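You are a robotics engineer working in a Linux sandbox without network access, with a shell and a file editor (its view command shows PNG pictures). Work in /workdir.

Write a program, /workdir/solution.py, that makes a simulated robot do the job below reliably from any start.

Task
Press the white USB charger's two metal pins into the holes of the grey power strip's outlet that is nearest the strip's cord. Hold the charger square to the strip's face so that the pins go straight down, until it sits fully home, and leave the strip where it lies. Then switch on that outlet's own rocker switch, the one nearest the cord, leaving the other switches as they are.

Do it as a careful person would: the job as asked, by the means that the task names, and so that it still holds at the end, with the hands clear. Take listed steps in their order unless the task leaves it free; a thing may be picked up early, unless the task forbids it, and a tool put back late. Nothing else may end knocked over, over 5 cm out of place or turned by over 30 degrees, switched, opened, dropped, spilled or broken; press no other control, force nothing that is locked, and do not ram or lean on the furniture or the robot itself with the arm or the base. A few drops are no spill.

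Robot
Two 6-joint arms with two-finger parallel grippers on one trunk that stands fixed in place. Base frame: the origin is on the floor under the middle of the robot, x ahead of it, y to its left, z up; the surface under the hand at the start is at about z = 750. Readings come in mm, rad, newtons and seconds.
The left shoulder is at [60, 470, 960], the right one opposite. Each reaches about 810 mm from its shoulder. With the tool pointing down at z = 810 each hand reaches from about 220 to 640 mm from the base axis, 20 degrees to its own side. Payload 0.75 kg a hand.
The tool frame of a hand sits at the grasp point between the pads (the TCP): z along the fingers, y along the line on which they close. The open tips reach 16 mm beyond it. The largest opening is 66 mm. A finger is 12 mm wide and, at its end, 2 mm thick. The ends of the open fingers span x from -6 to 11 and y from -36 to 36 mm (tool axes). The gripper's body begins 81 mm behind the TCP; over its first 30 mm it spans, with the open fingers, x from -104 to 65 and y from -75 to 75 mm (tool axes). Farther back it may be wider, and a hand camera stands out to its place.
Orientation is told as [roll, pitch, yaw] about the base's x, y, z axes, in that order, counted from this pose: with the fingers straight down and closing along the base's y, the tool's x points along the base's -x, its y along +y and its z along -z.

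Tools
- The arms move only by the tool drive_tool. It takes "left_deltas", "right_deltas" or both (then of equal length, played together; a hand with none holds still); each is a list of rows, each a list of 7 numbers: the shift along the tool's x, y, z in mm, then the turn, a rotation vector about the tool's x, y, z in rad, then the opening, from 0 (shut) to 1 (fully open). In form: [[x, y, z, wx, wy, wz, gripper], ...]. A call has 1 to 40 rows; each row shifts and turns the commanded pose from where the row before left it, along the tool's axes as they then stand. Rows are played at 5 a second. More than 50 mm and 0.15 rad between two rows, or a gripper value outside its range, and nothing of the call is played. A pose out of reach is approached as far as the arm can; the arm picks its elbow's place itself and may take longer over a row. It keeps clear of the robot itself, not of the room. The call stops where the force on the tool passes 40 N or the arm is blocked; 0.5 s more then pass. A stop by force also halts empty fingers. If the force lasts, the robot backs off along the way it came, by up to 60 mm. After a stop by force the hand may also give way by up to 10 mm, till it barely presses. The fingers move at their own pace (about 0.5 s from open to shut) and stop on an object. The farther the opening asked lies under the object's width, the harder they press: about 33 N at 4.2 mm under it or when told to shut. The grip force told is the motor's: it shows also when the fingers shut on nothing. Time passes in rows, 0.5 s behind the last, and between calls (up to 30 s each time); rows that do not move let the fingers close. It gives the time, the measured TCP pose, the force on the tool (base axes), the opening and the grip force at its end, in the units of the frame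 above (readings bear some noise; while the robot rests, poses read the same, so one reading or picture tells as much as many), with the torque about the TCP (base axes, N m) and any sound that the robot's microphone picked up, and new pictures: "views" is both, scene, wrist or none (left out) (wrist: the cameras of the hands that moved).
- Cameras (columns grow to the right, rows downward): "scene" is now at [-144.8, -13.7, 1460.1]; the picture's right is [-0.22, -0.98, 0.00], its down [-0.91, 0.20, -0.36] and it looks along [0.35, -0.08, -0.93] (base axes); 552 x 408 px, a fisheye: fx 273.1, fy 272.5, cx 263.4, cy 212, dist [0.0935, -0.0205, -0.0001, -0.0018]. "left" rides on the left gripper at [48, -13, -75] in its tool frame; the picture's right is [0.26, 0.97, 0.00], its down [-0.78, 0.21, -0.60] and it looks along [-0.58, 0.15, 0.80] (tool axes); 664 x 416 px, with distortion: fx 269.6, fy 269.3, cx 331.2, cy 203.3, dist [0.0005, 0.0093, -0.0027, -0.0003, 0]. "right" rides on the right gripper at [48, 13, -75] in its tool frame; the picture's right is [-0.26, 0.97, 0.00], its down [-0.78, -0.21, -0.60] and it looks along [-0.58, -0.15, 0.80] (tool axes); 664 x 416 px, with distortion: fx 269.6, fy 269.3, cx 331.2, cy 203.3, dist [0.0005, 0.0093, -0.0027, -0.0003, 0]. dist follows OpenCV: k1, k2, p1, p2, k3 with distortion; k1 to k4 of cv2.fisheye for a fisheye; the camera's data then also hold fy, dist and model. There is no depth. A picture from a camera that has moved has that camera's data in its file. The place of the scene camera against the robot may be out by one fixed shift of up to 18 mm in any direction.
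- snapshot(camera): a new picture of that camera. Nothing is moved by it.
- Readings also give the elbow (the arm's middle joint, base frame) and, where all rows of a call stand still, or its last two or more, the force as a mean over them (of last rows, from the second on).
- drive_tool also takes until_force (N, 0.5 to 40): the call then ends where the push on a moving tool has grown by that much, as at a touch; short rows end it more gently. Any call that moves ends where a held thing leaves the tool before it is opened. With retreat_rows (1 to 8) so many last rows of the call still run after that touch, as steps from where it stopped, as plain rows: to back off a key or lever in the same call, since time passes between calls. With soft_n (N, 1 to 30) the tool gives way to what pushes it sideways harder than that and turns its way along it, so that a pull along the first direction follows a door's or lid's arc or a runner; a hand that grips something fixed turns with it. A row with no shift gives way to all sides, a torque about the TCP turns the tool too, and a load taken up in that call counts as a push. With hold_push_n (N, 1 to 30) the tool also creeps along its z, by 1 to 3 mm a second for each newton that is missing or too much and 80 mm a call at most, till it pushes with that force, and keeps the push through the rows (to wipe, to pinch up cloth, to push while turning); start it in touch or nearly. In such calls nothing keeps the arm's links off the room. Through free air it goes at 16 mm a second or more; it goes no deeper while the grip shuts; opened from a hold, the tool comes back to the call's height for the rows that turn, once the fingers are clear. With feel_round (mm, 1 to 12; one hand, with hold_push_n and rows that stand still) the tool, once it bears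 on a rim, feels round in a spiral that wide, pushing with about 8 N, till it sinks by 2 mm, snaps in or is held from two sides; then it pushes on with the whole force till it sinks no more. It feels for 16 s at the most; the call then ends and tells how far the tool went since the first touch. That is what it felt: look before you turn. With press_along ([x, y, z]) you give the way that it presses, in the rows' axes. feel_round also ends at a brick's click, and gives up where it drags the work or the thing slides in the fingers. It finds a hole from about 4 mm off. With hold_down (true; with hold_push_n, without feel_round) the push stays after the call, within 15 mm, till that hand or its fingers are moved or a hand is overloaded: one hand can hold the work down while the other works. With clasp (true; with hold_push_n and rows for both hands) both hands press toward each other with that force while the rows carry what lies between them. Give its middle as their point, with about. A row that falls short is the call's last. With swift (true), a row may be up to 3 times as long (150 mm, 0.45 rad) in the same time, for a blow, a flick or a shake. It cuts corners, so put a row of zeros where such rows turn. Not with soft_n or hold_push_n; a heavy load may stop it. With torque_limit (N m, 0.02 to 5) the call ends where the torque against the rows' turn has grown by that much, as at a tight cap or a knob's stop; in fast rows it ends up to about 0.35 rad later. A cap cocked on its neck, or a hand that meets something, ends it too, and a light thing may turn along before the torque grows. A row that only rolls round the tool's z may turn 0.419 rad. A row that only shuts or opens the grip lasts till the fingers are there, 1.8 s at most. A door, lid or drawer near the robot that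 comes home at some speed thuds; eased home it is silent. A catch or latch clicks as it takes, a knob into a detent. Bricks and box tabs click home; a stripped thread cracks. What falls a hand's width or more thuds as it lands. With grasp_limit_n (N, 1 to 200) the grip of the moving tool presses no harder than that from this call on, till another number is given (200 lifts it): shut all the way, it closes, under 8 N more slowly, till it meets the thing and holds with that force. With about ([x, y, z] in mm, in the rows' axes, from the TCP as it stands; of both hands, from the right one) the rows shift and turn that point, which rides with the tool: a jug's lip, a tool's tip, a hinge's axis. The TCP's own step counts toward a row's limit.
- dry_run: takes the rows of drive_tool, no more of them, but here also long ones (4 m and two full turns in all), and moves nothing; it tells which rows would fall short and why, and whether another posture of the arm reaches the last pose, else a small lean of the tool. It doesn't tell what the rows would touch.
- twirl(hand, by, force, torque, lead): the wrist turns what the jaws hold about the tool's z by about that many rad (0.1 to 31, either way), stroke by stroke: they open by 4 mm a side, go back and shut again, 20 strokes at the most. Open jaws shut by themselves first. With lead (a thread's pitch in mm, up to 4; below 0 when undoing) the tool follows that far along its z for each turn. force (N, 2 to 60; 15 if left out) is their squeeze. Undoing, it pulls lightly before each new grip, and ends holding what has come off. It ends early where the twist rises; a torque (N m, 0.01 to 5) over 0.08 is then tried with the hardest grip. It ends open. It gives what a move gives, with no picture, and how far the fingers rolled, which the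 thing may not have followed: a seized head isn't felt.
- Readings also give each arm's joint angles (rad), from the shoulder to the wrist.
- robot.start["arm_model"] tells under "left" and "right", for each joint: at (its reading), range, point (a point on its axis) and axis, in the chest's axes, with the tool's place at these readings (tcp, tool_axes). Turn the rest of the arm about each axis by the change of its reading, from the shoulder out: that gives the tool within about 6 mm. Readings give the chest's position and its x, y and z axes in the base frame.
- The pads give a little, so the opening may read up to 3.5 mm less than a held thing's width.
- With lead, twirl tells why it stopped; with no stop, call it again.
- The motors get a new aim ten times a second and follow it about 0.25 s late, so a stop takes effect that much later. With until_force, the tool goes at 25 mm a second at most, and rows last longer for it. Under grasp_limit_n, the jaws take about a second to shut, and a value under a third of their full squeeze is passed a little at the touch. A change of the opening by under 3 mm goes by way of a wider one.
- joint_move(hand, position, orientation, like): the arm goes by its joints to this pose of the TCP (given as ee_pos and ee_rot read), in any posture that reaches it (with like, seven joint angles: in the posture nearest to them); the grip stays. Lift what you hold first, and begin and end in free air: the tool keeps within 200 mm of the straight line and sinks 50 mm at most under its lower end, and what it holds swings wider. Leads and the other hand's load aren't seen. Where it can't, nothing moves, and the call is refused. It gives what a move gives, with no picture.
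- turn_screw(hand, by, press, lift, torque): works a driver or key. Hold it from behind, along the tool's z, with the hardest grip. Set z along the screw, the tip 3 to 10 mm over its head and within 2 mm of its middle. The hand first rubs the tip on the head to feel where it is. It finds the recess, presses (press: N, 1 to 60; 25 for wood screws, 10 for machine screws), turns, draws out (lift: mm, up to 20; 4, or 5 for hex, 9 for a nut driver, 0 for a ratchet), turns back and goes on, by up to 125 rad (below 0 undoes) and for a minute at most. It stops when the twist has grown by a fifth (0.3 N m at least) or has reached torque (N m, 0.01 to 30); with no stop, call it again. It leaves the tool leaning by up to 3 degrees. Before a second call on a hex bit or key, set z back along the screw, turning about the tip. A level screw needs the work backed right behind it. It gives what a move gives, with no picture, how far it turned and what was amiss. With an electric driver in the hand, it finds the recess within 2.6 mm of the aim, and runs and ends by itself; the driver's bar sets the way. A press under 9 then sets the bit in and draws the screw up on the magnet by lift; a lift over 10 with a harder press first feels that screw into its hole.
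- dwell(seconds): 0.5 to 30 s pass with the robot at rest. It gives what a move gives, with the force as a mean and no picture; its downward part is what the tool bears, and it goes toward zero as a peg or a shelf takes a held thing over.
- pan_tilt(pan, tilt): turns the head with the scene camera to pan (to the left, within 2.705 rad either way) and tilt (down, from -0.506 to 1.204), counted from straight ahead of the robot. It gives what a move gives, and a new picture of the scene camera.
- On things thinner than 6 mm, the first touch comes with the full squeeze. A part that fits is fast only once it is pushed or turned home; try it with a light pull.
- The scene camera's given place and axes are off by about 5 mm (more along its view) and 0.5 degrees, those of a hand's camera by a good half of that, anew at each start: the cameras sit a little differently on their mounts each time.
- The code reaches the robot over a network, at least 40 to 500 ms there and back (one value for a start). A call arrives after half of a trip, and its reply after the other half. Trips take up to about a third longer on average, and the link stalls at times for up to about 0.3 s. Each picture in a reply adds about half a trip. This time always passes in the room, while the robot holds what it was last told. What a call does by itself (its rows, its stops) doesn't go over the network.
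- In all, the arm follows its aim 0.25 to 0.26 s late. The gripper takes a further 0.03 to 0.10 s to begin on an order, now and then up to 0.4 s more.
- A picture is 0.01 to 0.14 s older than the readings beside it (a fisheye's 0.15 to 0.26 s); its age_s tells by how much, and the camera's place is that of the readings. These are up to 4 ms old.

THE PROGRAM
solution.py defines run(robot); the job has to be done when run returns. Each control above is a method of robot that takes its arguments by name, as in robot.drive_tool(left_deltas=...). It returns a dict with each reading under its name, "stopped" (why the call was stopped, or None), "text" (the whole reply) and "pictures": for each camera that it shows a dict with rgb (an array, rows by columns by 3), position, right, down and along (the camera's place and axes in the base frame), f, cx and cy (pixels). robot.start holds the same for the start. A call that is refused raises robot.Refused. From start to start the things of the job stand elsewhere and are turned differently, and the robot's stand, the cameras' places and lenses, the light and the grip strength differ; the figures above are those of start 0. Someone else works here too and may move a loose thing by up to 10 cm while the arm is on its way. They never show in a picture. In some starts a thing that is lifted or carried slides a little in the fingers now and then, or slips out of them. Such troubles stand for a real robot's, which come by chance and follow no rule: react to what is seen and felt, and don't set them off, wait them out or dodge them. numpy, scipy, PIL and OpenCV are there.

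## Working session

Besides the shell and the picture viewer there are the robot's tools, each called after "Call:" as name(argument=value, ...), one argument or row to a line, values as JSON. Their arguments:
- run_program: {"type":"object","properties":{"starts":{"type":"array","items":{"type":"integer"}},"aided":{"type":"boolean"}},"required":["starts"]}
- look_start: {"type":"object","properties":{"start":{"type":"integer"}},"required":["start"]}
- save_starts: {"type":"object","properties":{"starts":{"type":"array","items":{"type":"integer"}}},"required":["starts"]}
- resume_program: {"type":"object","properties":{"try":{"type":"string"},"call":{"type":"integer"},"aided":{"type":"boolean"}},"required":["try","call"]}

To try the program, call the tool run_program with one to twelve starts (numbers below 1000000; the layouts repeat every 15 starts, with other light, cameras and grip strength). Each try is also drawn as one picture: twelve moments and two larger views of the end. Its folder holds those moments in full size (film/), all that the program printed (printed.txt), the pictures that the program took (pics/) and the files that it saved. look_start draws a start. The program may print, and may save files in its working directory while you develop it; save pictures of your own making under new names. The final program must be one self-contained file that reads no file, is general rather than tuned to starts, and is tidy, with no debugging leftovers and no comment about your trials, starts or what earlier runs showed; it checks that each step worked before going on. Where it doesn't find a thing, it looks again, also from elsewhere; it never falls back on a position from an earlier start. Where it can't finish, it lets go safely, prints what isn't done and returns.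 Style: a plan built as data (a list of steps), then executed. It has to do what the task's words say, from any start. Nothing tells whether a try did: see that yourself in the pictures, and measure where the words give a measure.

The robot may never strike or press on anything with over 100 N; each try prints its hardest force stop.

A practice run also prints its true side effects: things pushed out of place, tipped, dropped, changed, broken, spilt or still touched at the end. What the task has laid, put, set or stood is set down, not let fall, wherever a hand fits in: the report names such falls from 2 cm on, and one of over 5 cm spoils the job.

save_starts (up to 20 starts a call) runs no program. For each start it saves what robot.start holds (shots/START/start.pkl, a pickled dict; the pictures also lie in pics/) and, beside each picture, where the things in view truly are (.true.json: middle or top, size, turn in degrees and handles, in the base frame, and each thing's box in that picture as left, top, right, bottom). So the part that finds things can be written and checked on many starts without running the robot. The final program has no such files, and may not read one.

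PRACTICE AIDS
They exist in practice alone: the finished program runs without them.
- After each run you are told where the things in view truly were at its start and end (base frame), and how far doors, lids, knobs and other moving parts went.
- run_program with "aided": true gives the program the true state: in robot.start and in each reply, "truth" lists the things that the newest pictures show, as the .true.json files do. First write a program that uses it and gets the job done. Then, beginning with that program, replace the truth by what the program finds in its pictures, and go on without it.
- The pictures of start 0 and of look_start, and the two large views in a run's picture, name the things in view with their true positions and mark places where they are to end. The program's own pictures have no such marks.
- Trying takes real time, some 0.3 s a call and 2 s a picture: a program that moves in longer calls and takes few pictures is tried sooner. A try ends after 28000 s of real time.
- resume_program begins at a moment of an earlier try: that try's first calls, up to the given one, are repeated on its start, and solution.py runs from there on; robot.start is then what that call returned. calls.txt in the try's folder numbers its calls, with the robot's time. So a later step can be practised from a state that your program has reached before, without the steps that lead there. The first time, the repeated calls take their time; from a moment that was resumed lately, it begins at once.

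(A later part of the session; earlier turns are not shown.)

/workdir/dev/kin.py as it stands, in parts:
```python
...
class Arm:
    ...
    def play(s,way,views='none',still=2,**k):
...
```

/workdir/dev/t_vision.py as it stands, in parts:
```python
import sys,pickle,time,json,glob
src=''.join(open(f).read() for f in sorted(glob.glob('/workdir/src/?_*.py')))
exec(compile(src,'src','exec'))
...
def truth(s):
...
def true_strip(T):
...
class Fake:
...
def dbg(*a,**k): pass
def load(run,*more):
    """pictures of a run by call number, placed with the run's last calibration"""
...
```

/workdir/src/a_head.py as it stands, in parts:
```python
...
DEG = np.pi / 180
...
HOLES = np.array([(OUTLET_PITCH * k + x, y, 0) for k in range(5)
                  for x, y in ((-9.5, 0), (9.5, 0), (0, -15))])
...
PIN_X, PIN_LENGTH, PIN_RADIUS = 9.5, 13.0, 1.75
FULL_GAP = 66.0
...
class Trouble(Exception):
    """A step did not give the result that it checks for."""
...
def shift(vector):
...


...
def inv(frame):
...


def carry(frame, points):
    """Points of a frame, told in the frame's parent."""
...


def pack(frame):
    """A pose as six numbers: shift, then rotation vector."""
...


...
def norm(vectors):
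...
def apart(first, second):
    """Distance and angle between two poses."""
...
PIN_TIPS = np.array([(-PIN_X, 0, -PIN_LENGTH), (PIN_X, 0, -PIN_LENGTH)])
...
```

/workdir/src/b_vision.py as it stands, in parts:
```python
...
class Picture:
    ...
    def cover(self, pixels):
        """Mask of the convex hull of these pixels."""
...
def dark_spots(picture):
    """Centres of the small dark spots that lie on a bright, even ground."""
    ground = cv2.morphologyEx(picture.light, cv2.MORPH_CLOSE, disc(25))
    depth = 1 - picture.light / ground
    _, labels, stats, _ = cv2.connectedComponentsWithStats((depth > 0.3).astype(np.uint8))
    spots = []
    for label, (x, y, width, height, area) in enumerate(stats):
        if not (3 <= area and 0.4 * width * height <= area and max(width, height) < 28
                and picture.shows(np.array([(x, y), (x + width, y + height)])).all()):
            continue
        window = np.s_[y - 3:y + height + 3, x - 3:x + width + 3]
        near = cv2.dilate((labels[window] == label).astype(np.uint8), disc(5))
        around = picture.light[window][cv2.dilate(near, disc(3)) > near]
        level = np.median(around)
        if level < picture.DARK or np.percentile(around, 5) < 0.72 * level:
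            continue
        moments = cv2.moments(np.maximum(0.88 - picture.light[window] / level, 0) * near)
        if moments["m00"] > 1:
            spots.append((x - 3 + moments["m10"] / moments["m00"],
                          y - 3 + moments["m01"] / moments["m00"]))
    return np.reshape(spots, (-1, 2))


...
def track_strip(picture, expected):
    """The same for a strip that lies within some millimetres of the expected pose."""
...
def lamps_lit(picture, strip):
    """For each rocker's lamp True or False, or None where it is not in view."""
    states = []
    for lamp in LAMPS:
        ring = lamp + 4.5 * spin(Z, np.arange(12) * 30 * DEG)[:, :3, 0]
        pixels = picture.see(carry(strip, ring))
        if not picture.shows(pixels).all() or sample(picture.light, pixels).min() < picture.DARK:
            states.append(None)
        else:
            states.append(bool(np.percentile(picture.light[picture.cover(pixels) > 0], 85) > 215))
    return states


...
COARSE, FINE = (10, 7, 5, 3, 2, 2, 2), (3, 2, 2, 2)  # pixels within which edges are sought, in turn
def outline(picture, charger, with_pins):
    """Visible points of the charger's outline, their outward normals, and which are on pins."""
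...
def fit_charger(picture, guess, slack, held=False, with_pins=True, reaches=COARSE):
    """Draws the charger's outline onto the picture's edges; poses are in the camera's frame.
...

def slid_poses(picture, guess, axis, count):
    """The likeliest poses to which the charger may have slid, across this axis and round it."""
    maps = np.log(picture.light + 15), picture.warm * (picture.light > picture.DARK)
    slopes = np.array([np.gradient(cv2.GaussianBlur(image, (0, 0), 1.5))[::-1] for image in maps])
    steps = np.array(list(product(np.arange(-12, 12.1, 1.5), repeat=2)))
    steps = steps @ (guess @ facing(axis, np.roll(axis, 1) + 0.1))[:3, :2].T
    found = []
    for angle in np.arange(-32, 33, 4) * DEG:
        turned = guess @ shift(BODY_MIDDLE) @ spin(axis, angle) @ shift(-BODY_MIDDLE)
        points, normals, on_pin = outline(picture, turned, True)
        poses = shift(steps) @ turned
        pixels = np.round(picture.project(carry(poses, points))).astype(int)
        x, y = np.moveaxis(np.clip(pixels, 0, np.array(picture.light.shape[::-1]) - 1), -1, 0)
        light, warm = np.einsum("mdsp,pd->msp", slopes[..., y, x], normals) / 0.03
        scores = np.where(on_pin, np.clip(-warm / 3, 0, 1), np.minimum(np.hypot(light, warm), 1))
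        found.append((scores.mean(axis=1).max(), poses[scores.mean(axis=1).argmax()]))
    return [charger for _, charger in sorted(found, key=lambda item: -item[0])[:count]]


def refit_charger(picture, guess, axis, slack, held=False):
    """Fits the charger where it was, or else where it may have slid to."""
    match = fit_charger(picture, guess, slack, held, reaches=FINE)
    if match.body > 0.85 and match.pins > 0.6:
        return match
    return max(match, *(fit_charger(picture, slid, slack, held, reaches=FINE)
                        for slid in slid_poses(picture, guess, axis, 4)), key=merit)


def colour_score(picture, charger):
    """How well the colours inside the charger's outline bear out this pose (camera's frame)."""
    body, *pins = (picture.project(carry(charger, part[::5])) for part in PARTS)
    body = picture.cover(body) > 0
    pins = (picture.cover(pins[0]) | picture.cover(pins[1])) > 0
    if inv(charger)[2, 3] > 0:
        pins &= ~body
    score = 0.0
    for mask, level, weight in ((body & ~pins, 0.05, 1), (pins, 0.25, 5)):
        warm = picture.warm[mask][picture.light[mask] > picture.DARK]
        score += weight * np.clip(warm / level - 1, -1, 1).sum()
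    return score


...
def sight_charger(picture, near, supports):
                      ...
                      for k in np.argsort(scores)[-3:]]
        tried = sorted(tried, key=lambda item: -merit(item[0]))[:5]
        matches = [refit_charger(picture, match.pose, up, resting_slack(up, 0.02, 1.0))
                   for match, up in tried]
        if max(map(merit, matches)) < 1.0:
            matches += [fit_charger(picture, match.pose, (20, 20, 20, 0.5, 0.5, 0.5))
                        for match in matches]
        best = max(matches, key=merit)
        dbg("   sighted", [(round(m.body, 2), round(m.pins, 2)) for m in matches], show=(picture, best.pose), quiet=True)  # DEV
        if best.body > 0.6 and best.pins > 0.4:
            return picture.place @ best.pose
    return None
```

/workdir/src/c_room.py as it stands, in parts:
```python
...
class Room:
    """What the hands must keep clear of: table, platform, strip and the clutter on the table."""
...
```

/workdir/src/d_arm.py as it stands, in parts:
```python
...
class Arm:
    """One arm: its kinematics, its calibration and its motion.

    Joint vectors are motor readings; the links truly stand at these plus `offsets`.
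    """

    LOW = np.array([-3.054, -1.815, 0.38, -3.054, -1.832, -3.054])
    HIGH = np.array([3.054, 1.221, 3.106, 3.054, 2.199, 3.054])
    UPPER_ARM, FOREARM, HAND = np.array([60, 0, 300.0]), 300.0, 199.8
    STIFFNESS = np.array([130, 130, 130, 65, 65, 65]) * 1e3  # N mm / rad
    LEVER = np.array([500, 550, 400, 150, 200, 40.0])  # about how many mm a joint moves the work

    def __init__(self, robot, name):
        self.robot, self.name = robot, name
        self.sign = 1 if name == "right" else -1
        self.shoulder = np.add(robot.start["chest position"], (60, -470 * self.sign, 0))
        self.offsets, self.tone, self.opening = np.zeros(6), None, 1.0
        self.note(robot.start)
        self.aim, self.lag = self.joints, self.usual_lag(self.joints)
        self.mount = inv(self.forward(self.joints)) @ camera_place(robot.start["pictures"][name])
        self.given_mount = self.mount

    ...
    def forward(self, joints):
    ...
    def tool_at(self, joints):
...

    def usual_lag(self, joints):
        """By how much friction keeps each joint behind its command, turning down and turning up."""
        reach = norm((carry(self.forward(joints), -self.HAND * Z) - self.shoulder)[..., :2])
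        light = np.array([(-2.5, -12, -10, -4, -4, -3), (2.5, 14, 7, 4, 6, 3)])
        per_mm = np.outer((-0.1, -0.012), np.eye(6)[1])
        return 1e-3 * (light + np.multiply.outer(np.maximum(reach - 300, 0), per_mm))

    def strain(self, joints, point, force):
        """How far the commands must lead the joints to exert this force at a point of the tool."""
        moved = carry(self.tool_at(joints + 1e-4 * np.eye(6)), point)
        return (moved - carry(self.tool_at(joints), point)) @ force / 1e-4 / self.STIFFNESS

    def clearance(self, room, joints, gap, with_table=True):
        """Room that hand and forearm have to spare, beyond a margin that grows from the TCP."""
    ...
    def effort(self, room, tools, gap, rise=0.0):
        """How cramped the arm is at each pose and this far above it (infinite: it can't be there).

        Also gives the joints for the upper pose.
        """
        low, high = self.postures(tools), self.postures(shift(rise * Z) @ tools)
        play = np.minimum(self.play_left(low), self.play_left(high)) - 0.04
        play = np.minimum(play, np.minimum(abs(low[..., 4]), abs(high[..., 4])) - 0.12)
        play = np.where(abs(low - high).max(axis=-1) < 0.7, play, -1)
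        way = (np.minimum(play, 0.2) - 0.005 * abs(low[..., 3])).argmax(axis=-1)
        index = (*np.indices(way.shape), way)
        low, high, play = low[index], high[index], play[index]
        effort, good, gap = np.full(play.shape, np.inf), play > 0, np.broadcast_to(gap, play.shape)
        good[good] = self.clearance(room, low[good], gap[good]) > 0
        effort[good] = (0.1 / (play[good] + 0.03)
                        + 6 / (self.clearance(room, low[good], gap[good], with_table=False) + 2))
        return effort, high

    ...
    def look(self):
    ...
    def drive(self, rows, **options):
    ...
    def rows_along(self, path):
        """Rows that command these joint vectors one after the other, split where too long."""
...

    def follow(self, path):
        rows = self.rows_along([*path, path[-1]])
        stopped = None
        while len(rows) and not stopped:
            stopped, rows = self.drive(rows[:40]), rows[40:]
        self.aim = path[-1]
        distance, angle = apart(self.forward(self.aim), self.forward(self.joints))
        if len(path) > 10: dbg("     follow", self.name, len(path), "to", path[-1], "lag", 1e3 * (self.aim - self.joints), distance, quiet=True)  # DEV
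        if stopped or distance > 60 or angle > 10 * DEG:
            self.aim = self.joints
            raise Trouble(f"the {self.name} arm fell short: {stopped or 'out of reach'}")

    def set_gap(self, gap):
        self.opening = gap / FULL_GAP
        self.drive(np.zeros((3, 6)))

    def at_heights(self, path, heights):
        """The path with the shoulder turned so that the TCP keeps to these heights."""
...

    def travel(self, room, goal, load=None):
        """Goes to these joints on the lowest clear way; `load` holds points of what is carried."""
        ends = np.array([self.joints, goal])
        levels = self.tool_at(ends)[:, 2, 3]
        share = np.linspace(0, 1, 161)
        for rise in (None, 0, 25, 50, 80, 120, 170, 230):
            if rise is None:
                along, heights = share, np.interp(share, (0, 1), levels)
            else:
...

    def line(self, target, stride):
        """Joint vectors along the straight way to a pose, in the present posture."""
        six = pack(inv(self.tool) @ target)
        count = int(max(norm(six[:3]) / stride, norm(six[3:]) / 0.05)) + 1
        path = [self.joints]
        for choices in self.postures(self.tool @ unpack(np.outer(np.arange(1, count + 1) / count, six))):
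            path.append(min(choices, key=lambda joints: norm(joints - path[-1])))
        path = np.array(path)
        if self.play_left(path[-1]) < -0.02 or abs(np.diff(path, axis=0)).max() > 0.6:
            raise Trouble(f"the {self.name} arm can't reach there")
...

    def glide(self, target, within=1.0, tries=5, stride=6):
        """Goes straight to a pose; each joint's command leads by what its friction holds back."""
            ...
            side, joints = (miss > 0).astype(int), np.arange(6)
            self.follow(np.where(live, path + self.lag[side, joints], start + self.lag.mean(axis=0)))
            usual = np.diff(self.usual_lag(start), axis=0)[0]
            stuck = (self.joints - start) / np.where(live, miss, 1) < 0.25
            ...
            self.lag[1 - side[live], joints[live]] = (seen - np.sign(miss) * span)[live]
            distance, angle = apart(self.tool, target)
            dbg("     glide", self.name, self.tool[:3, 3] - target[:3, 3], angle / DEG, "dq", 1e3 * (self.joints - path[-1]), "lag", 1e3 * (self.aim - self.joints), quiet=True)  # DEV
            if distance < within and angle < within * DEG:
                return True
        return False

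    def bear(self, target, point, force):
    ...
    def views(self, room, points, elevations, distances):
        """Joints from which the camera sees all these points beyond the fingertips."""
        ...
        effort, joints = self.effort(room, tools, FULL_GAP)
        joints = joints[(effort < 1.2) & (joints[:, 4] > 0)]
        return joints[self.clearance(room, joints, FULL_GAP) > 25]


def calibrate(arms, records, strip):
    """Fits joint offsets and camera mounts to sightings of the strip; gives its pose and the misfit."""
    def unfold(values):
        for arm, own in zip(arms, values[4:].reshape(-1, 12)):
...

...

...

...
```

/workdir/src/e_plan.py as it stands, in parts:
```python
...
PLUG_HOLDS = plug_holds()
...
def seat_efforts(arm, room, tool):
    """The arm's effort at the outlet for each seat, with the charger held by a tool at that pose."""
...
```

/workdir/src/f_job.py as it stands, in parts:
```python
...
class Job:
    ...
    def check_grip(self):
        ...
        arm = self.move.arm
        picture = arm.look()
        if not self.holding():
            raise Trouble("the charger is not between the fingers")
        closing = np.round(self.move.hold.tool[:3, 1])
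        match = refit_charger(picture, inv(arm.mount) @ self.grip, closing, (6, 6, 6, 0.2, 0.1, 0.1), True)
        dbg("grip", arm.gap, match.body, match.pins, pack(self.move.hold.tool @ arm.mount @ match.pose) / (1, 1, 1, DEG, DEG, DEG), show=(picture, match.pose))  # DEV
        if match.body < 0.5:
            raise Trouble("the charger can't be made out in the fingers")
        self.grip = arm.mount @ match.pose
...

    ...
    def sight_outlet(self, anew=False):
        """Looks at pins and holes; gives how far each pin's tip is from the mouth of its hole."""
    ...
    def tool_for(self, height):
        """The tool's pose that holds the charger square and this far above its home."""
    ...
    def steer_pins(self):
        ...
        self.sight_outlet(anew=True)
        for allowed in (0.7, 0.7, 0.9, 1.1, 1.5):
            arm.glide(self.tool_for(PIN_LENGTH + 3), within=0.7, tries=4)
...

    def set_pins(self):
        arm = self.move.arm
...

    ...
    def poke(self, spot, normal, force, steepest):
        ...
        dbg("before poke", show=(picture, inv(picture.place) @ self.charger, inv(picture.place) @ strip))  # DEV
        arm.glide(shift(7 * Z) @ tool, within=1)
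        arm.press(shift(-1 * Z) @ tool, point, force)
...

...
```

View /workdir/pics/a.png

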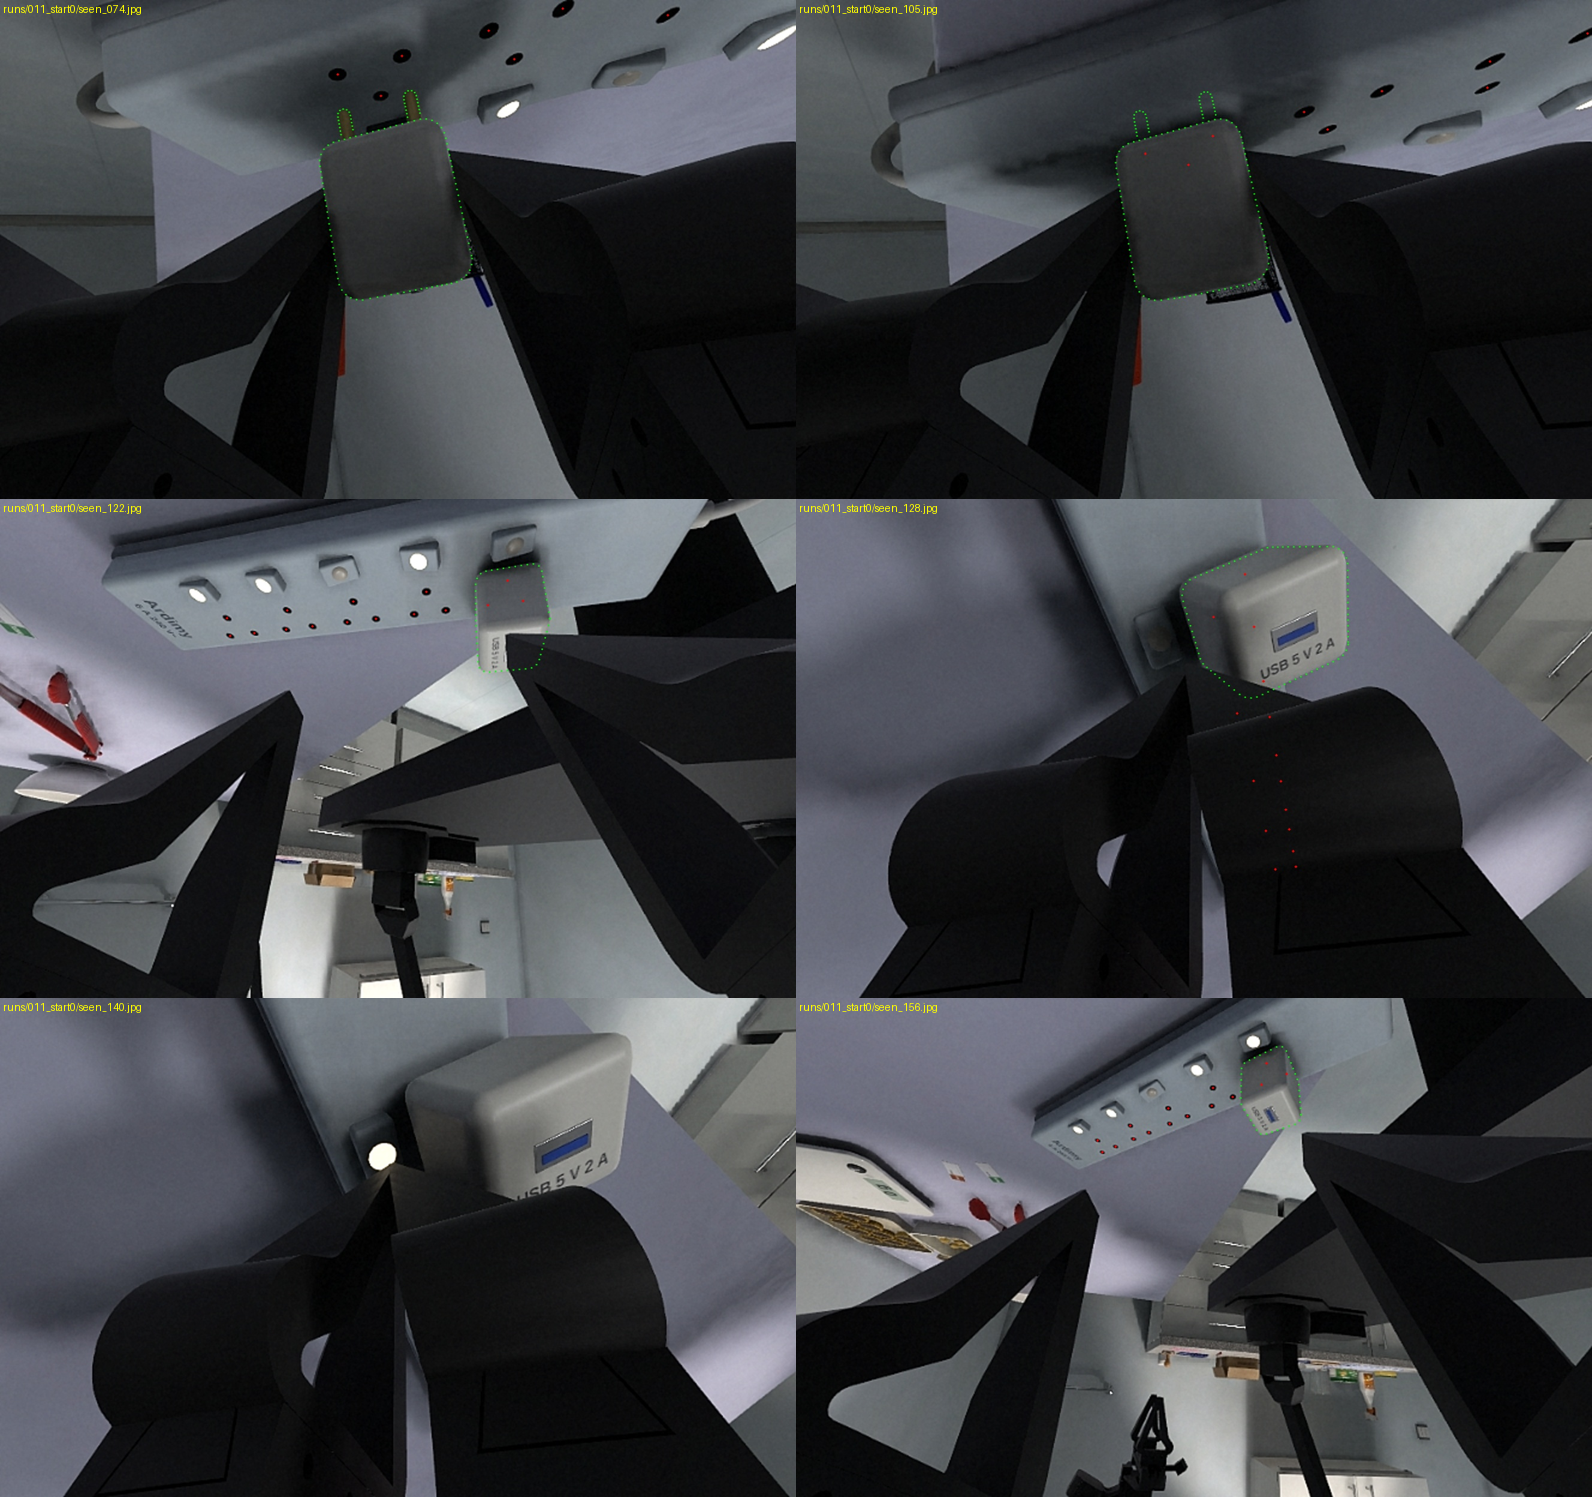

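```bash
cd /workdir; cat > dev/ed.py <<'E'
def sub(f,a,b):
    s=open(f).read();assert s.count(a)==1,(f,a,s.count(a));open(f,'w').write(s.replace(a,b))
def between(f,a,b,new):
    s=open(f).read();i=s.index(a);j=s.index(b,i) if b else len(s);open(f,'w').write(s[:i]+new+s[j:])
A,B,C,D,P,J=['/workdir/src/'+n for n in ('a_head.py','b_vision.py','c_room.py','d_arm.py','e_plan.py','f_job.py')]
E
python3 - <<'E'
exec(open('/workdir/dev/ed.py').read())
sub(B,'if level < picture.DARK or np.percentile(around, 5) < 0.72 * level:','if level < 0.6 * picture.DARK or np.percentile(around, 5) < 0.68 * level:')
sub(B,'np.percentile(picture.light[picture.cover(pixels) > 0], 85) > 215','picture.light[picture.cover(pixels) > 0].max() > 210')
sub(D,'''    STIFFNESS =''','''    STRETCHED = 1.05  # with the elbow straighter than this, friction alone may trip the force stop
    STIFFNESS =''')
sub(D,'''        self.offsets, self.tone, self.opening = np.zeros(6), None, 1.0
''','''        self.offsets, self.extra_lag = np.zeros(6), np.zeros((2, 6))
        self.tone, self.opening = None, 1.0
''')
between(D,'    def usual_lag','    def strain','''    def stretch(self, joints):
        """How far the wrist is out from the shoulder: 0 drawn in, about 1 at full reach."""
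        wrist = carry(self.forward(joints), -self.HAND * Z) - self.shoulder
        return np.maximum(norm(wrist[..., :2]) / 300 - 1, 0)

    def usual_lag(self, joints):
        """By how much friction keeps each joint behind its command, turning down and turning up."""
        drawn_in = 1e-3 * np.array([(-2.5, -12, -10, -4, -4, -3), (2.5, 14, 7, 4, 6, 3)])
        loaded = np.outer((-0.036, -0.01), np.eye(6)[1]) + self.extra_lag
        return drawn_in + np.multiply.outer(self.stretch(joints), loaded)

''')
sub(D,'''        effort[good] = (0.1 / (play[good] + 0.03)
''','''        straight = np.maximum(self.STRETCHED - low[good][:, 2], 0)
        effort[good] = (0.1 / (play[good] + 0.03) + (straight / 0.25) ** 2
''')
between(D,'    def follow(self','    def set_gap','''    def follow(self, path):
        """Commands these joint vectors; tells False if friction has tripped the force stop."""
        rows = self.rows_along([*path, path[-1]])
        stopped = None
        while len(rows) and not stopped:
            stopped, rows = self.drive(rows[:40]), rows[40:]
        self.aim = path[-1]
        distance, angle = apart(self.forward(self.aim), self.forward(self.joints))
        if stopped: dbg("STOPPED", stopped, self.joints, self.tool[:3, 3])  # DEV
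        if stopped or distance > 70 or angle > 10 * DEG:
            self.aim = self.joints
            if not (stopped and "force" in stopped and self.joints[2] < self.STRETCHED):
                raise Trouble(f"the {self.name} arm fell short: {stopped or 'out of reach'}")
        return not stopped

''')
between(D,'    def travel(self','    def line(','''    def way_to(self, room, goal, load):
        """The lowest clear way to these joints, as one joint vector for each row."""
        ends = np.array([self.joints, goal])
        levels = self.tool_at(ends)[:, 2, 3]
        share = np.linspace(0, 1, 161)
        for rise in (None, 0, 25, 50, 80, 120, 170, 230):
            if rise is None:
                along, heights = share, np.interp(share, (0, 1), levels)
            else:
                along = np.interp(share, (0.2, 0.8), (0, 1))
                top = levels.max() + rise
                heights = np.interp(share, (0, 0.2, 0.8, 1), (levels[0], top, top, levels[1]))
            path = self.at_heights(ends[0] + np.outer(along, ends[1] - ends[0]), heights)
            tools = self.tool_at(path)
            spare = self.clearance(room, path, max(self.gap, self.opening * FULL_GAP))
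            if load is not None:
                spare = np.minimum(spare, room.distance(carry(tools, load)).min(axis=1))
            distance, angle = apart(tools[:-1], tools[1:])
            swing = abs(np.diff(path, axis=0)).max(axis=1)
            time = np.cumsum([0, *np.maximum(distance / 28, np.maximum(angle, swing) / 0.11)])
            wanted = np.minimum(18, np.minimum(spare[0] + 3 * time,
                                               spare[-1] + 3 * (time[-1] - time)) - 3)
            if np.all(spare >= wanted):
                ticks = np.linspace(0, time[-1], int(time[-1] * 1.25) + 3)
                dbg("     way", self.name, rise, "spare", spare.min(), "to", goal, quiet=True)  # DEV
                return np.column_stack([np.interp(ticks, time, joint) for joint in path.T])
        raise Trouble(f"no clear way for the {self.name} arm")

    def travel(self, room, goal, load=None):
        """Goes to these joints, keeping clear; `load` holds points of what is carried."""
        for _ in range(3):
            path = self.way_to(room, goal, load)
            way = np.clip(np.diff(path, axis=0) / 0.004, -1, 1)
            down, up = np.moveaxis(self.usual_lag(path[1:]), 1, 0)
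            if self.follow(path[1:] + (up + down + way * (up - down)) / 2):
                miss = np.clip(path[-1] - self.joints, -0.015, 0.015)
                self.extra_lag += 0.5 * self.stretch(goal) * miss * (way[-1] == [[-1], [1]])
                self.lag = self.usual_lag(goal)
                dbg("     travel", self.name, self.tool[:3, 3] - self.tool_at(path[-1])[:3, 3], quiet=True)  # DEV
                return
        raise Trouble(f"the {self.name} arm is stopped again and again")

''')
sub(D,'''            self.follow(np.where(live, path + self.lag[side, joints], start + self.lag.mean(axis=0)))
''','''            if not self.follow(np.where(live, path + self.lag[side, joints],
                                        start + self.lag.mean(axis=0))):
                continue
''')
sub(D,'''            distance, angle = apart(self.tool, target)
''','''            distance = norm((self.tool - target)[:3, 3] * (1, 1, 0.6))
            angle = apart(self.tool, target)[1]
''')
sub(D,'''            if distance < within and angle < within * DEG:
                return True
        return False
''','''            if distance < within and angle < within * DEG:
                return
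''')
between(D,'        joints = joints[(effort < 1.2)','\n\ndef calibrate','''        good = (effort < np.inf) & (joints[:, 4] > 0)
        good[good] = self.clearance(room, joints[good], FULL_GAP) > 25
        easiest = np.argsort(effort[good])
        return joints[good][easiest[:max(np.sum(effort[good] < 1.2), 20)]]
''')
between(J,'        for allowed in (0.7','    def set_pins','''        for allowed in (0.9, 1.3, 1.8, 2.5):
            for height in (7, 5):
                if carry(inv(self.home) @ arm.tool @ self.grip, PIN_TIPS)[:, 2].min() > height + 1:
                    arm.glide(self.tool_for(PIN_LENGTH + height), within=0.7, tries=1)
            arm.glide(self.tool_for(PIN_LENGTH + 3), within=0.7)
            tips = self.sight_outlet()
            if norm(tips[:, :2]).max() < allowed and tips[:, 2].max() < 6:
                return
        raise Trouble("the pins do not come to stand over the holes")

''')
between(J,'        picture = arm.look()\n        dbg("before poke"','        arm.glide(shift(7 * Z)','''        picture = arm.look()
        match = refit_charger(picture, inv(picture.place) @ self.charger, Z, (3, 3, 0.5, 0.01, 0.01, 0.02), with_pins=False)
        moved = (picture.place @ match.pose - self.charger)[:3, 3] * (1, 1, 0)
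        dbg("before poke", match.body, moved, show=(picture, match.pose, inv(picture.place) @ strip))  # DEV
        if match.body < 0.5 or norm(moved) > 5:
            raise Trouble("the strip is no longer where it was")
        tool = shift(moved) @ tool
''')
sub(B,'def slid_poses(picture, guess, axis, count):','def slid_poses(picture, guess, axis, with_pins):')
sub(B,'outline(picture, turned, True)','outline(picture, turned, with_pins)')
sub(B,'key=lambda item: -item[0])[:count]]','key=lambda item: -item[0])[:4]]')
between(B,'def refit_charger','def colour_score','''def refit_charger(picture, guess, axis, slack, held=False, with_pins=True):
    """Fits the charger where it was, or else where it may have slid to."""
    match = fit_charger(picture, guess, slack, held, with_pins, FINE)
    if match.body > 0.85 and (match.pins > 0.6 or not with_pins):
        return match
    return max(match, *(fit_charger(picture, slid, slack, held, with_pins, FINE)
                        for slid in slid_poses(picture, guess, axis, with_pins)), key=merit)


''')
sub(B,'[(round(m.body, 2), round(m.pins, 2)) for m in matches]','np.array([(m.body, m.pins) for m in matches]).ravel()')
E
cat > dev/t9.py <<'E'
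exec(open('/workdir/dev/t_vision.py').read())
Pc,st,L=load('011_start0')
for n in (68,74,79,84,89,98,105):
    pic=Pc[n][0]();s=track_strip(pic,st['room']['strip']);print(n,len(dark_spots(pic)),s.holes.sum(),pack(inv(st['room']['strip'])@pic.place@s.pose)/(1,1,1,DEG,DEG,DEG))
for s in range(15):
    r=pickle.load(open(f'/workdir/shots/{s}/start.pkl','rb'));T=truth(s);S=true_strip(T)
    arms=[Arm(Fake(r),n) for n in ('left','right')]
    room=Room();room.strip=S
    print(s,[(len(v),v[:,2].min().round(2)) for a in arms for v in [a.views(room,carry(S,HOLES),(40,55,70),(180,225,280))]],[np.array([seat_efforts(a,room,h.tool) for h in PLUG_HOLDS]).min(0).round(1) for a in arms])
E
python3 dev/t9.py; python3 dev/build.py --quiet
```

```text
68 6 4 [-0.97  1.58  0.35  0.7  -0.06 -0.26]
74 6 6 [-1.09  1.57  0.32  0.47  0.03 -0.33]
79 10 7 [-1.08  1.61  0.27  0.39  0.03 -0.32]
84 13 7 [-1.04  1.47  0.13  0.48  0.08 -0.4 ]
89 9 7 [-0.92  1.27  0.1   0.49  0.1  -0.32]
98 9 5 [-0.88  1.26  0.39  0.44  0.07 -0.24]
105 10 5 [-0.76  0.69  0.37  0.39  0.07 -0.15]
0 [(202, np.float64(0.81)), (148, np.float64(0.81))] [array([1.5, inf]), array([3.1, 9.3])]
1 [(102, np.float64(0.84)), (166, np.float64(0.83))] [array([1.2, inf]), array([inf, 9.2])]
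2 [(177, np.float64(0.82)), (41, np.float64(0.83))] [array([1.2, 9.7]), array([inf, 9.7])]
3 [(212, np.float64(0.83)), (22, np.float64(0.83))] [array([1.2, 9.3]), array([ inf, 10.1])]
4 [(199, np.float64(0.82)), (42, np.float64(0.83))] [array([1.1, 9.5]), array([inf, 9.7])]
5 [(187, np.float64(0.82)), (71, np.float64(0.83))] [array([1.2, inf]), array([inf, 9.4])]
6 [(310, np.float64(0.85)), (22, np.float64(0.81))] [array([1.2, 9.3]), array([inf, inf])]
7 [(235, np.float64(0.81)), (86, np.float64(0.84))] [array([1.2, inf]), array([inf, 9.3])]
8 [(272, np.float64(0.84)), (61, np.float64(0.83))] [array([1.2, inf]), array([inf, 9.5])]
9 [(161, np.float64(0.83)), (109, np.float64(0.83))] [array([1.3, inf]), array([inf, 9.2])]
10 [(195, np.float64(0.82)), (133, np.float64(0.83))] [array([1.2, inf]), array([inf, 9.2])]
11 [(67, np.float64(0.86)), (97, np.float64(0.82))] [array([1.3, inf]), array([inf, 9.2])]
12 [(208, np.float64(0.82)), (57, np.float64(0.82))] [array([1.1, 9.8]), array([inf, 9.3])]
13 [(180, np.float64(0.85)), (20, np.float64(0.55))] [array([1.2, 9.3]), array([inf, inf])]
14 [(276, np.float64(0.86)), (123, np.float64(0.81))] [array([ inf, 12.2]), array([inf, 9.3])]
```

```bash
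cd /workdir
cat > dev/sum.py <<'E'
import sys,glob,re,pickle,numpy as np
for d in sorted(sum((glob.glob(f'/workdir/runs/{p}*') for p in sys.argv[1:]),[]),key=lambda d:(d.split('/')[-1][:3],int(d.split('start')[-1]))):
    try: L=open(d+'/debug.txt').read().split('\n')
    except Exception: print(d,'no debug');continue
    g=lambda pat:[l for l in L if re.search(pat,l)]
    f=lambda pat:[float(m[1]) for l in L for m in [re.search(pat,l)] if m]
    print(d.split('/')[-1],'misfit',f(r'misfit (\S+)'),'moves',[l.split()[2][0] for l in g(r'\] move ')],'near',min(f(r'near look (\S+)'),default=0),'grip',min(f(r'\] grip \S+ (\S+)'),default=0),'holes',min(f(r'\] outlet (\d+)'),default=0),'looks',len(g('tips')),'pokes',len(g(r'\] poke ')),'pre',f(r'before poke (\S+)'),'insp',[(m[1],m[2]) for l in L for m in [re.search(r'inspect \d+ \[.*?\] (\S+) \[.*?(\S+)\s*\]',l)] if m])
    for l in g('TROUBLE|STOPPED'): print('     ',l[:170])
    p=open(d+'/printed.txt').read()
    if 'Traceback' in p or 'Error' in p or 'Not done' in p: print(p[-600:])
E
python3 dev/sum.py 011
```

```text
011_start0 misfit [1.61] moves ['r'] near 0.98 grip 0.81 holes 4.0 looks 7 pokes 1 pre [] insp [('0.82', '-0.39'), ('0.97', '-0.27')]
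011_start3 misfit [1.25] moves ['r', 'l'] near 0.92 grip 0.84 holes 8.0 looks 7 pokes 1 pre [] insp [('0.92', '-0.23'), ('0.93', '-0.35')]
011_start7 misfit [1.57] moves ['l'] near 0.97 grip 0.89 holes 6.0 looks 9 pokes 1 pre [] insp [('1.00', '-0.18'), ('1.00', '-0.13')]
      [37] TROUBLE the right arm fell short: stopped in row 25 (right hand): the force on the tool passed its limit at 40 N (the readings are from after the stop); the commande
```

Call:
run_program(
  starts=[16,17,19,20,21,23,24,25,26,27,28,29],
  aided=true,
)

```text
start 16: the program ran to its end; ended at 666 s after 193 calls; force stops 0; side effects: none; picture: runs/012_start16/film.png
truly, at the start (base frame, mm): USB charger middle [362.0, -120.0, 769.0], turned 85.0 degrees; power strip middle [416.0, -54.0, 766.0], turned 88.0 degrees; fifth outlet switch middle [337.0, -69.0, 784.0], turned to -11.0 degrees (shut -11.0, open 11.0); blue marker pen middle [547.0, -238.0, 822.0], turned -57.0 degrees; sealer outlet switch middle [380.0, -71.0, 784.0], turned to 11.0 degrees (shut -11.0, open 11.0); third outlet switch middle [423.0, -72.0, 784.0], turned to -11.0 degrees (shut -11.0, open 11.0); mesh pen holder middle [520.0, -266.0, 796.0], turned -86.0 degrees; blue marker cap middle [547.0, -254.0, 768.0], turned -57.0 degrees; first outlet switch middle [509.0, -75.0, 784.0], turned to 11.0 degrees (shut -11.0, open 11.0); sticky label middle [419.0, -263.0, 752.0], turned -59.0 degrees; backing paper middle [419.0, -263.0, 750.0], turned -59.0 degrees; pillow biscuit middle [390.0, -484.0, 767.0], turned 23.0 degrees; chocolate tart middle [403.0, -482.0, 756.0], turned -72.0 degrees; pillow biscuit middle [437.0, -496.0, 755.0], turned -52.0 degrees; biscuit bag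 middle [457.0, -499.0, 755.0]; pillow biscuit middle [421.0, -505.0, 755.0], turned -2.0 degrees
truly, at the end (base frame, mm): USB charger middle [362.0, -120.0, 769.0], turned 85.0 degrees; power strip middle [416.0, -54.0, 766.0], turned 88.0 degrees; fifth outlet switch middle [337.0, -69.0, 784.0], turned to -11.0 degrees (shut -11.0, open 11.0); pillow biscuit middle [390.0, -484.0, 767.0], turned 23.0 degrees; pillow biscuit middle [359.0, -479.0, 755.0], turned -69.0 degrees; pillow biscuit middle [384.0, -506.0, 765.0], turned 32.0 degrees; pillow biscuit middle [377.0, -485.0, 755.0], turned 16.0 degrees; pillow biscuit middle [382.0, -500.0, 755.0], turned 27.0 degrees; pillow biscuit middle [384.0, -517.0, 755.0], turned -3.0 degrees; chocolate tart middle [403.0, -482.0, 756.0], turned -72.0 degrees; chocolate tart middle [410.0, -532.0, 766.0], turned -33.0 degrees; pillow biscuit middle [404.0, -510.0, 755.0], turned 20.0 degrees; pillow biscuit middle [399.0, -536.0, 755.0], turned -68.0 degrees; pillow biscuit middle [421.0, -505.0, 755.0], turned -2.0 degrees; pillow biscuit middle [393.0, -556.0, 755.0], turned -102.0 degrees; pillow biscuit middle [437.0, -496.0, 755.0], turned -52.0 degrees
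truly, parts that move: fifth outlet switch turns from -11 (shut) to 11 (open) degrees: -11 at the start, -11 to -11 on the way, -11 at the end; sealer outlet switch turns from -11 (shut) to 11 (open) degrees: 11 at the start, 11 to 11 on the way, 11 at the end; third outlet switch turns from -11 (shut) to 11 (open) degrees: -11 at the start, -11 to -11 on the way, -11 at the end; first outlet switch turns from -11 (shut) to 11 (open) degrees: 11 at the start, 11 to 11 on the way, 11 at the end; second outlet switch turns from -11 (shut) to 11 (open) degrees: 11 at the start, 11 to 11 on the way, 11 at the end; sealer arm turns from 0 (shut) to 70 (open) degrees: -0 at the start, -0 to -0 on the way, -0 at the end
lay the charger handy: the charger no longer lies where it was
lay the charger handy: the charger no longer lies where it was
lay the charger handy: the charger no longer lies where it was
lay the charger handy: the charger no longer lies where it was
lay the charger handy: the charger no longer lies where it was
lay the charger handy: the charger no longer lies where it was
lay the charger handy: the charger no longer lies where it was
lay the charger handy: the charger no longer lies where it was
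lay the charger handy: the charger no longer lies where it was
lay the charger handy: the charger no longer lies where it was
lay the charger handy: the charger no longer lies where it was
lay the charger handy: the charger no longer lies where it was
Not done: find the charger; lay the charger handy; take the charger; bring it to the outlet; steer the pins over the holes; set the pins into the holes; press the charger in; see that it sits fully home; switch the outlet on; withdraw the hands
calls 193 cpu 216

start 17: the program ran to its end; ended at 513 s after 209 calls; force stops 11, the hardest at 40 N; side effects: charger is still touched; picture: runs/012_start17/film.png
truly, at the start (base frame, mm): USB charger middle [377.0, -33.0, 769.0], turned 38.0 degrees; power strip middle [460.0, 79.0, 766.0], turned 69.0 degrees; fifth outlet switch middle [380.0, 90.0, 784.0], turned to -11.0 degrees (shut -11.0, open 11.0); blue marker pen middle [547.0, -188.0, 822.0], turned -57.0 degrees; sticky label middle [419.0, -213.0, 752.0], turned -59.0 degrees; backing paper middle [419.0, -213.0, 750.0], turned -59.0 degrees; sealer outlet switch middle [420.0, 75.0, 784.0], turned to 11.0 degrees (shut -11.0, open 11.0); mesh pen holder middle [520.0, -216.0, 796.0], turned -86.0 degrees; third outlet switch middle [460.0, 60.0, 784.0], turned to -11.0 degrees (shut -11.0, open 11.0); second outlet switch middle [500.0, 44.0, 784.0], turned to 11.0 degrees (shut -11.0, open 11.0); blue marker cap middle [547.0, -204.0, 768.0], turned -57.0 degrees; mix label middle [535.0, 320.0, 750.0], turned -78.0 degrees; backing paper middle [535.0, 320.0, 750.0], turned -78.0 degrees; tart label middle [585.0, 335.0, 750.0], turned -98.0 degrees; backing paper middle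 [585.0, 335.0, 750.0], turned -98.0 degrees; pillow biscuit middle [359.0, -429.0, 755.0], turned -69.0 degrees
truly, at the end (base frame, mm): USB charger middle [348.0, -105.0, 879.0], turned 95.0 degrees; power strip middle [500.0, 86.0, 766.0], turned 75.0 degrees; sticky label middle [419.0, -213.0, 752.0], turned -59.0 degrees; backing paper middle [419.0, -213.0, 750.0], turned -59.0 degrees; blue marker pen middle [547.0, -188.0, 822.0], turned -57.0 degrees; mesh pen holder middle [520.0, -216.0, 796.0], turned -86.0 degrees; third outlet switch middle [502.0, 67.0, 784.0], turned to -11.0 degrees (shut -11.0, open 11.0); second outlet switch middle [543.0, 56.0, 784.0], turned to 11.0 degrees (shut -11.0, open 11.0); pillow biscuit middle [384.0, -456.0, 765.0], turned 32.0 degrees; pillow biscuit middle [390.0, -434.0, 767.0], turned 23.0 degrees; pillow biscuit middle [359.0, -429.0, 755.0], turned -69.0 degrees; first outlet switch middle [585.0, 45.0, 784.0], turned to 11.0 degrees (shut -11.0, open 11.0); pillow biscuit middle [377.0, -435.0, 755.0], turned 16.0 degrees; pillow biscuit middle [382.0, -450.0, 755.0], turned 27.0 degrees; pillow biscuit middle [384.0, -467.0, 755.0], turned -3.0 degrees; chocolate tart middle [410.0, -482.0, 766.0], turned -33.0 degrees
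truly, parts that move: fifth outlet switch turns from -11 (shut) to 11 (open) degrees: -11 at the start, -11 to -11 on the way, -11 at the end; sealer outlet switch turns from -11 (shut) to 11 (open) degrees: 11 at the start, 11 to 11 on the way, 11 at the end; third outlet switch turns from -11 (shut) to 11 (open) degrees: -11 at the start, -11 to -11 on the way, -11 at the end; second outlet switch turns from -11 (shut) to 11 (open) degrees: 11 at the start, 11 to 11 on the way, 11 at the end; first outlet switch turns from -11 (shut) to 11 (open) degrees: 11 at the start, 11 to 11 on the way, 11 at the end; kitchen scale tare button slides from 0 (shut) to 2 (open) mm: -0 at the start, -0 to -0 on the way, -0 at the end; sealer arm turns from 0 (shut) to 70 (open) degrees: -0 at the start, -0 to -0 on the way, -0 at the end
adings are from after the stop); the commanded pose is now the measured one
find the strip: the left arm fell short: stopped in row 5 (left hand): the force on the tool passed its limit at 40 N (the readings are from after the stop); the commanded pose is now the measured one
find the strip: the left arm fell short: stopped in row 5 (left hand): the force on the tool passed its limit at 40 N (the readings are from after the stop); the commanded pose is now the measured one
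find the strip: the left arm fell short: stopped in row 6 (left hand): the force on the tool passed its limit at 40 N (the readings are from after the stop); the commanded pose is now the measured one
find the strip: the left arm fell short: stopped in row 6 (left hand): the force on the tool passed its limit at 40 N (the readings are from after the stop); the commanded pose is now the measured one
find the strip: the left arm fell short: stopped in row 5 (left hand): the force on the tool passed its limit at 40 N (the readings are from after the stop); the commanded pose is now the measured one
find the strip: the left arm fell short: stopped in row 6 (left hand): the force on the tool passed its limit at 40 N (the readings are from after the stop); the commanded pose is now the measured one
Traceback (most recent call last):
  File "solution.py", line 1627, in run
    _run(_Robot(robot))
    ~~~~^^^^^^^^^^^^^^^
  File "solution.py", line 1520, in run
    job.park()
    ~~~~~~~~^^
  File "solution.py", line 1177, in park
    self.free_hand()
    ~~~~~~~~~~~~~~^^
  File "solution.py", line 1171, in free_hand
    self.lay_down(self.charger)
    ~~~~~~~~~~~~~^^^^^^^^^^^^^^
  File "solution.py", line 1338, in lay_down
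    self.bring_over(place, 30)
    ~~~~~~~~~~~~~~~^^^^^^^^^^^
  File "solution.py", line 1326, in bring_over
    arm.travel(self.room, joints[0], carry(self.grip, CHARGER_POINTS[::10]))
    ~~~~~~~~~~^^^^^^^^^^^^^^^^^^^^^^^^^^^^^^^^^^^^^^^^^^^^^^^^^^^^^^^^^^^^^^
  File "solution.py", line 877, in travel
    if self.follow(path[1:] + (up + down + way * (up - down)) / 2):
       ~~~~~~~~~~~^^^^^^^^^^^^^^^^^^^^^^^^^^^^^^^^^^^^^^^^^^^^^^^^
  File "solution.py", line 827, in follow
    raise Trouble(f"the {self.name} arm fell short: {stopped or 'out of reach'}")
<run_path>.Trouble: the left arm fell short: stopped in row 6 (left hand): the force on the tool passed its limit at 40 N (the readings are from after the stop); the commanded pose is now the measured one

calls 209 cpu 46

start 19: the program ran to its end; ended at 797 s after 329 calls; force stops 1, the hardest at 40 N; side effects: none; picture: runs/012_start19/film.png
truly, at the start (base frame, mm): USB charger middle [500.0, -36.0, 769.0], turned 6.0 degrees; power strip middle [428.0, 98.0, 766.0], turned 73.0 degrees; fifth outlet switch middle [347.0, 104.0, 784.0], turned to -11.0 degrees (shut -11.0, open 11.0); blue marker pen middle [497.0, -138.0, 822.0], turned -57.0 degrees; mesh pen holder middle [470.0, -166.0, 796.0], turned -86.0 degrees; sticky label middle [369.0, -163.0, 752.0], turned -59.0 degrees; backing paper middle [369.0, -163.0, 750.0], turned -59.0 degrees; sealer outlet switch middle [388.0, 91.0, 784.0], turned to 11.0 degrees (shut -11.0, open 11.0); third outlet switch middle [429.0, 79.0, 784.0], turned to -11.0 degrees (shut -11.0, open 11.0); blue marker cap middle [497.0, -154.0, 768.0], turned -57.0 degrees; pillow biscuit middle [340.0, -384.0, 767.0], turned 23.0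 degrees; mix label middle [485.0, 370.0, 750.0], turned -78.0 degrees; backing paper middle [485.0, 370.0, 750.0], turned -78.0 degrees; chocolate tart middle [354.0, -382.0, 756.0], turned -72.0 degrees; pillow biscuit middle [309.0, -379.0, 755.0], turned -69.0 degrees; pillow biscuit middle [327.0, -385.0, 755.0], turned 16.0 degrees
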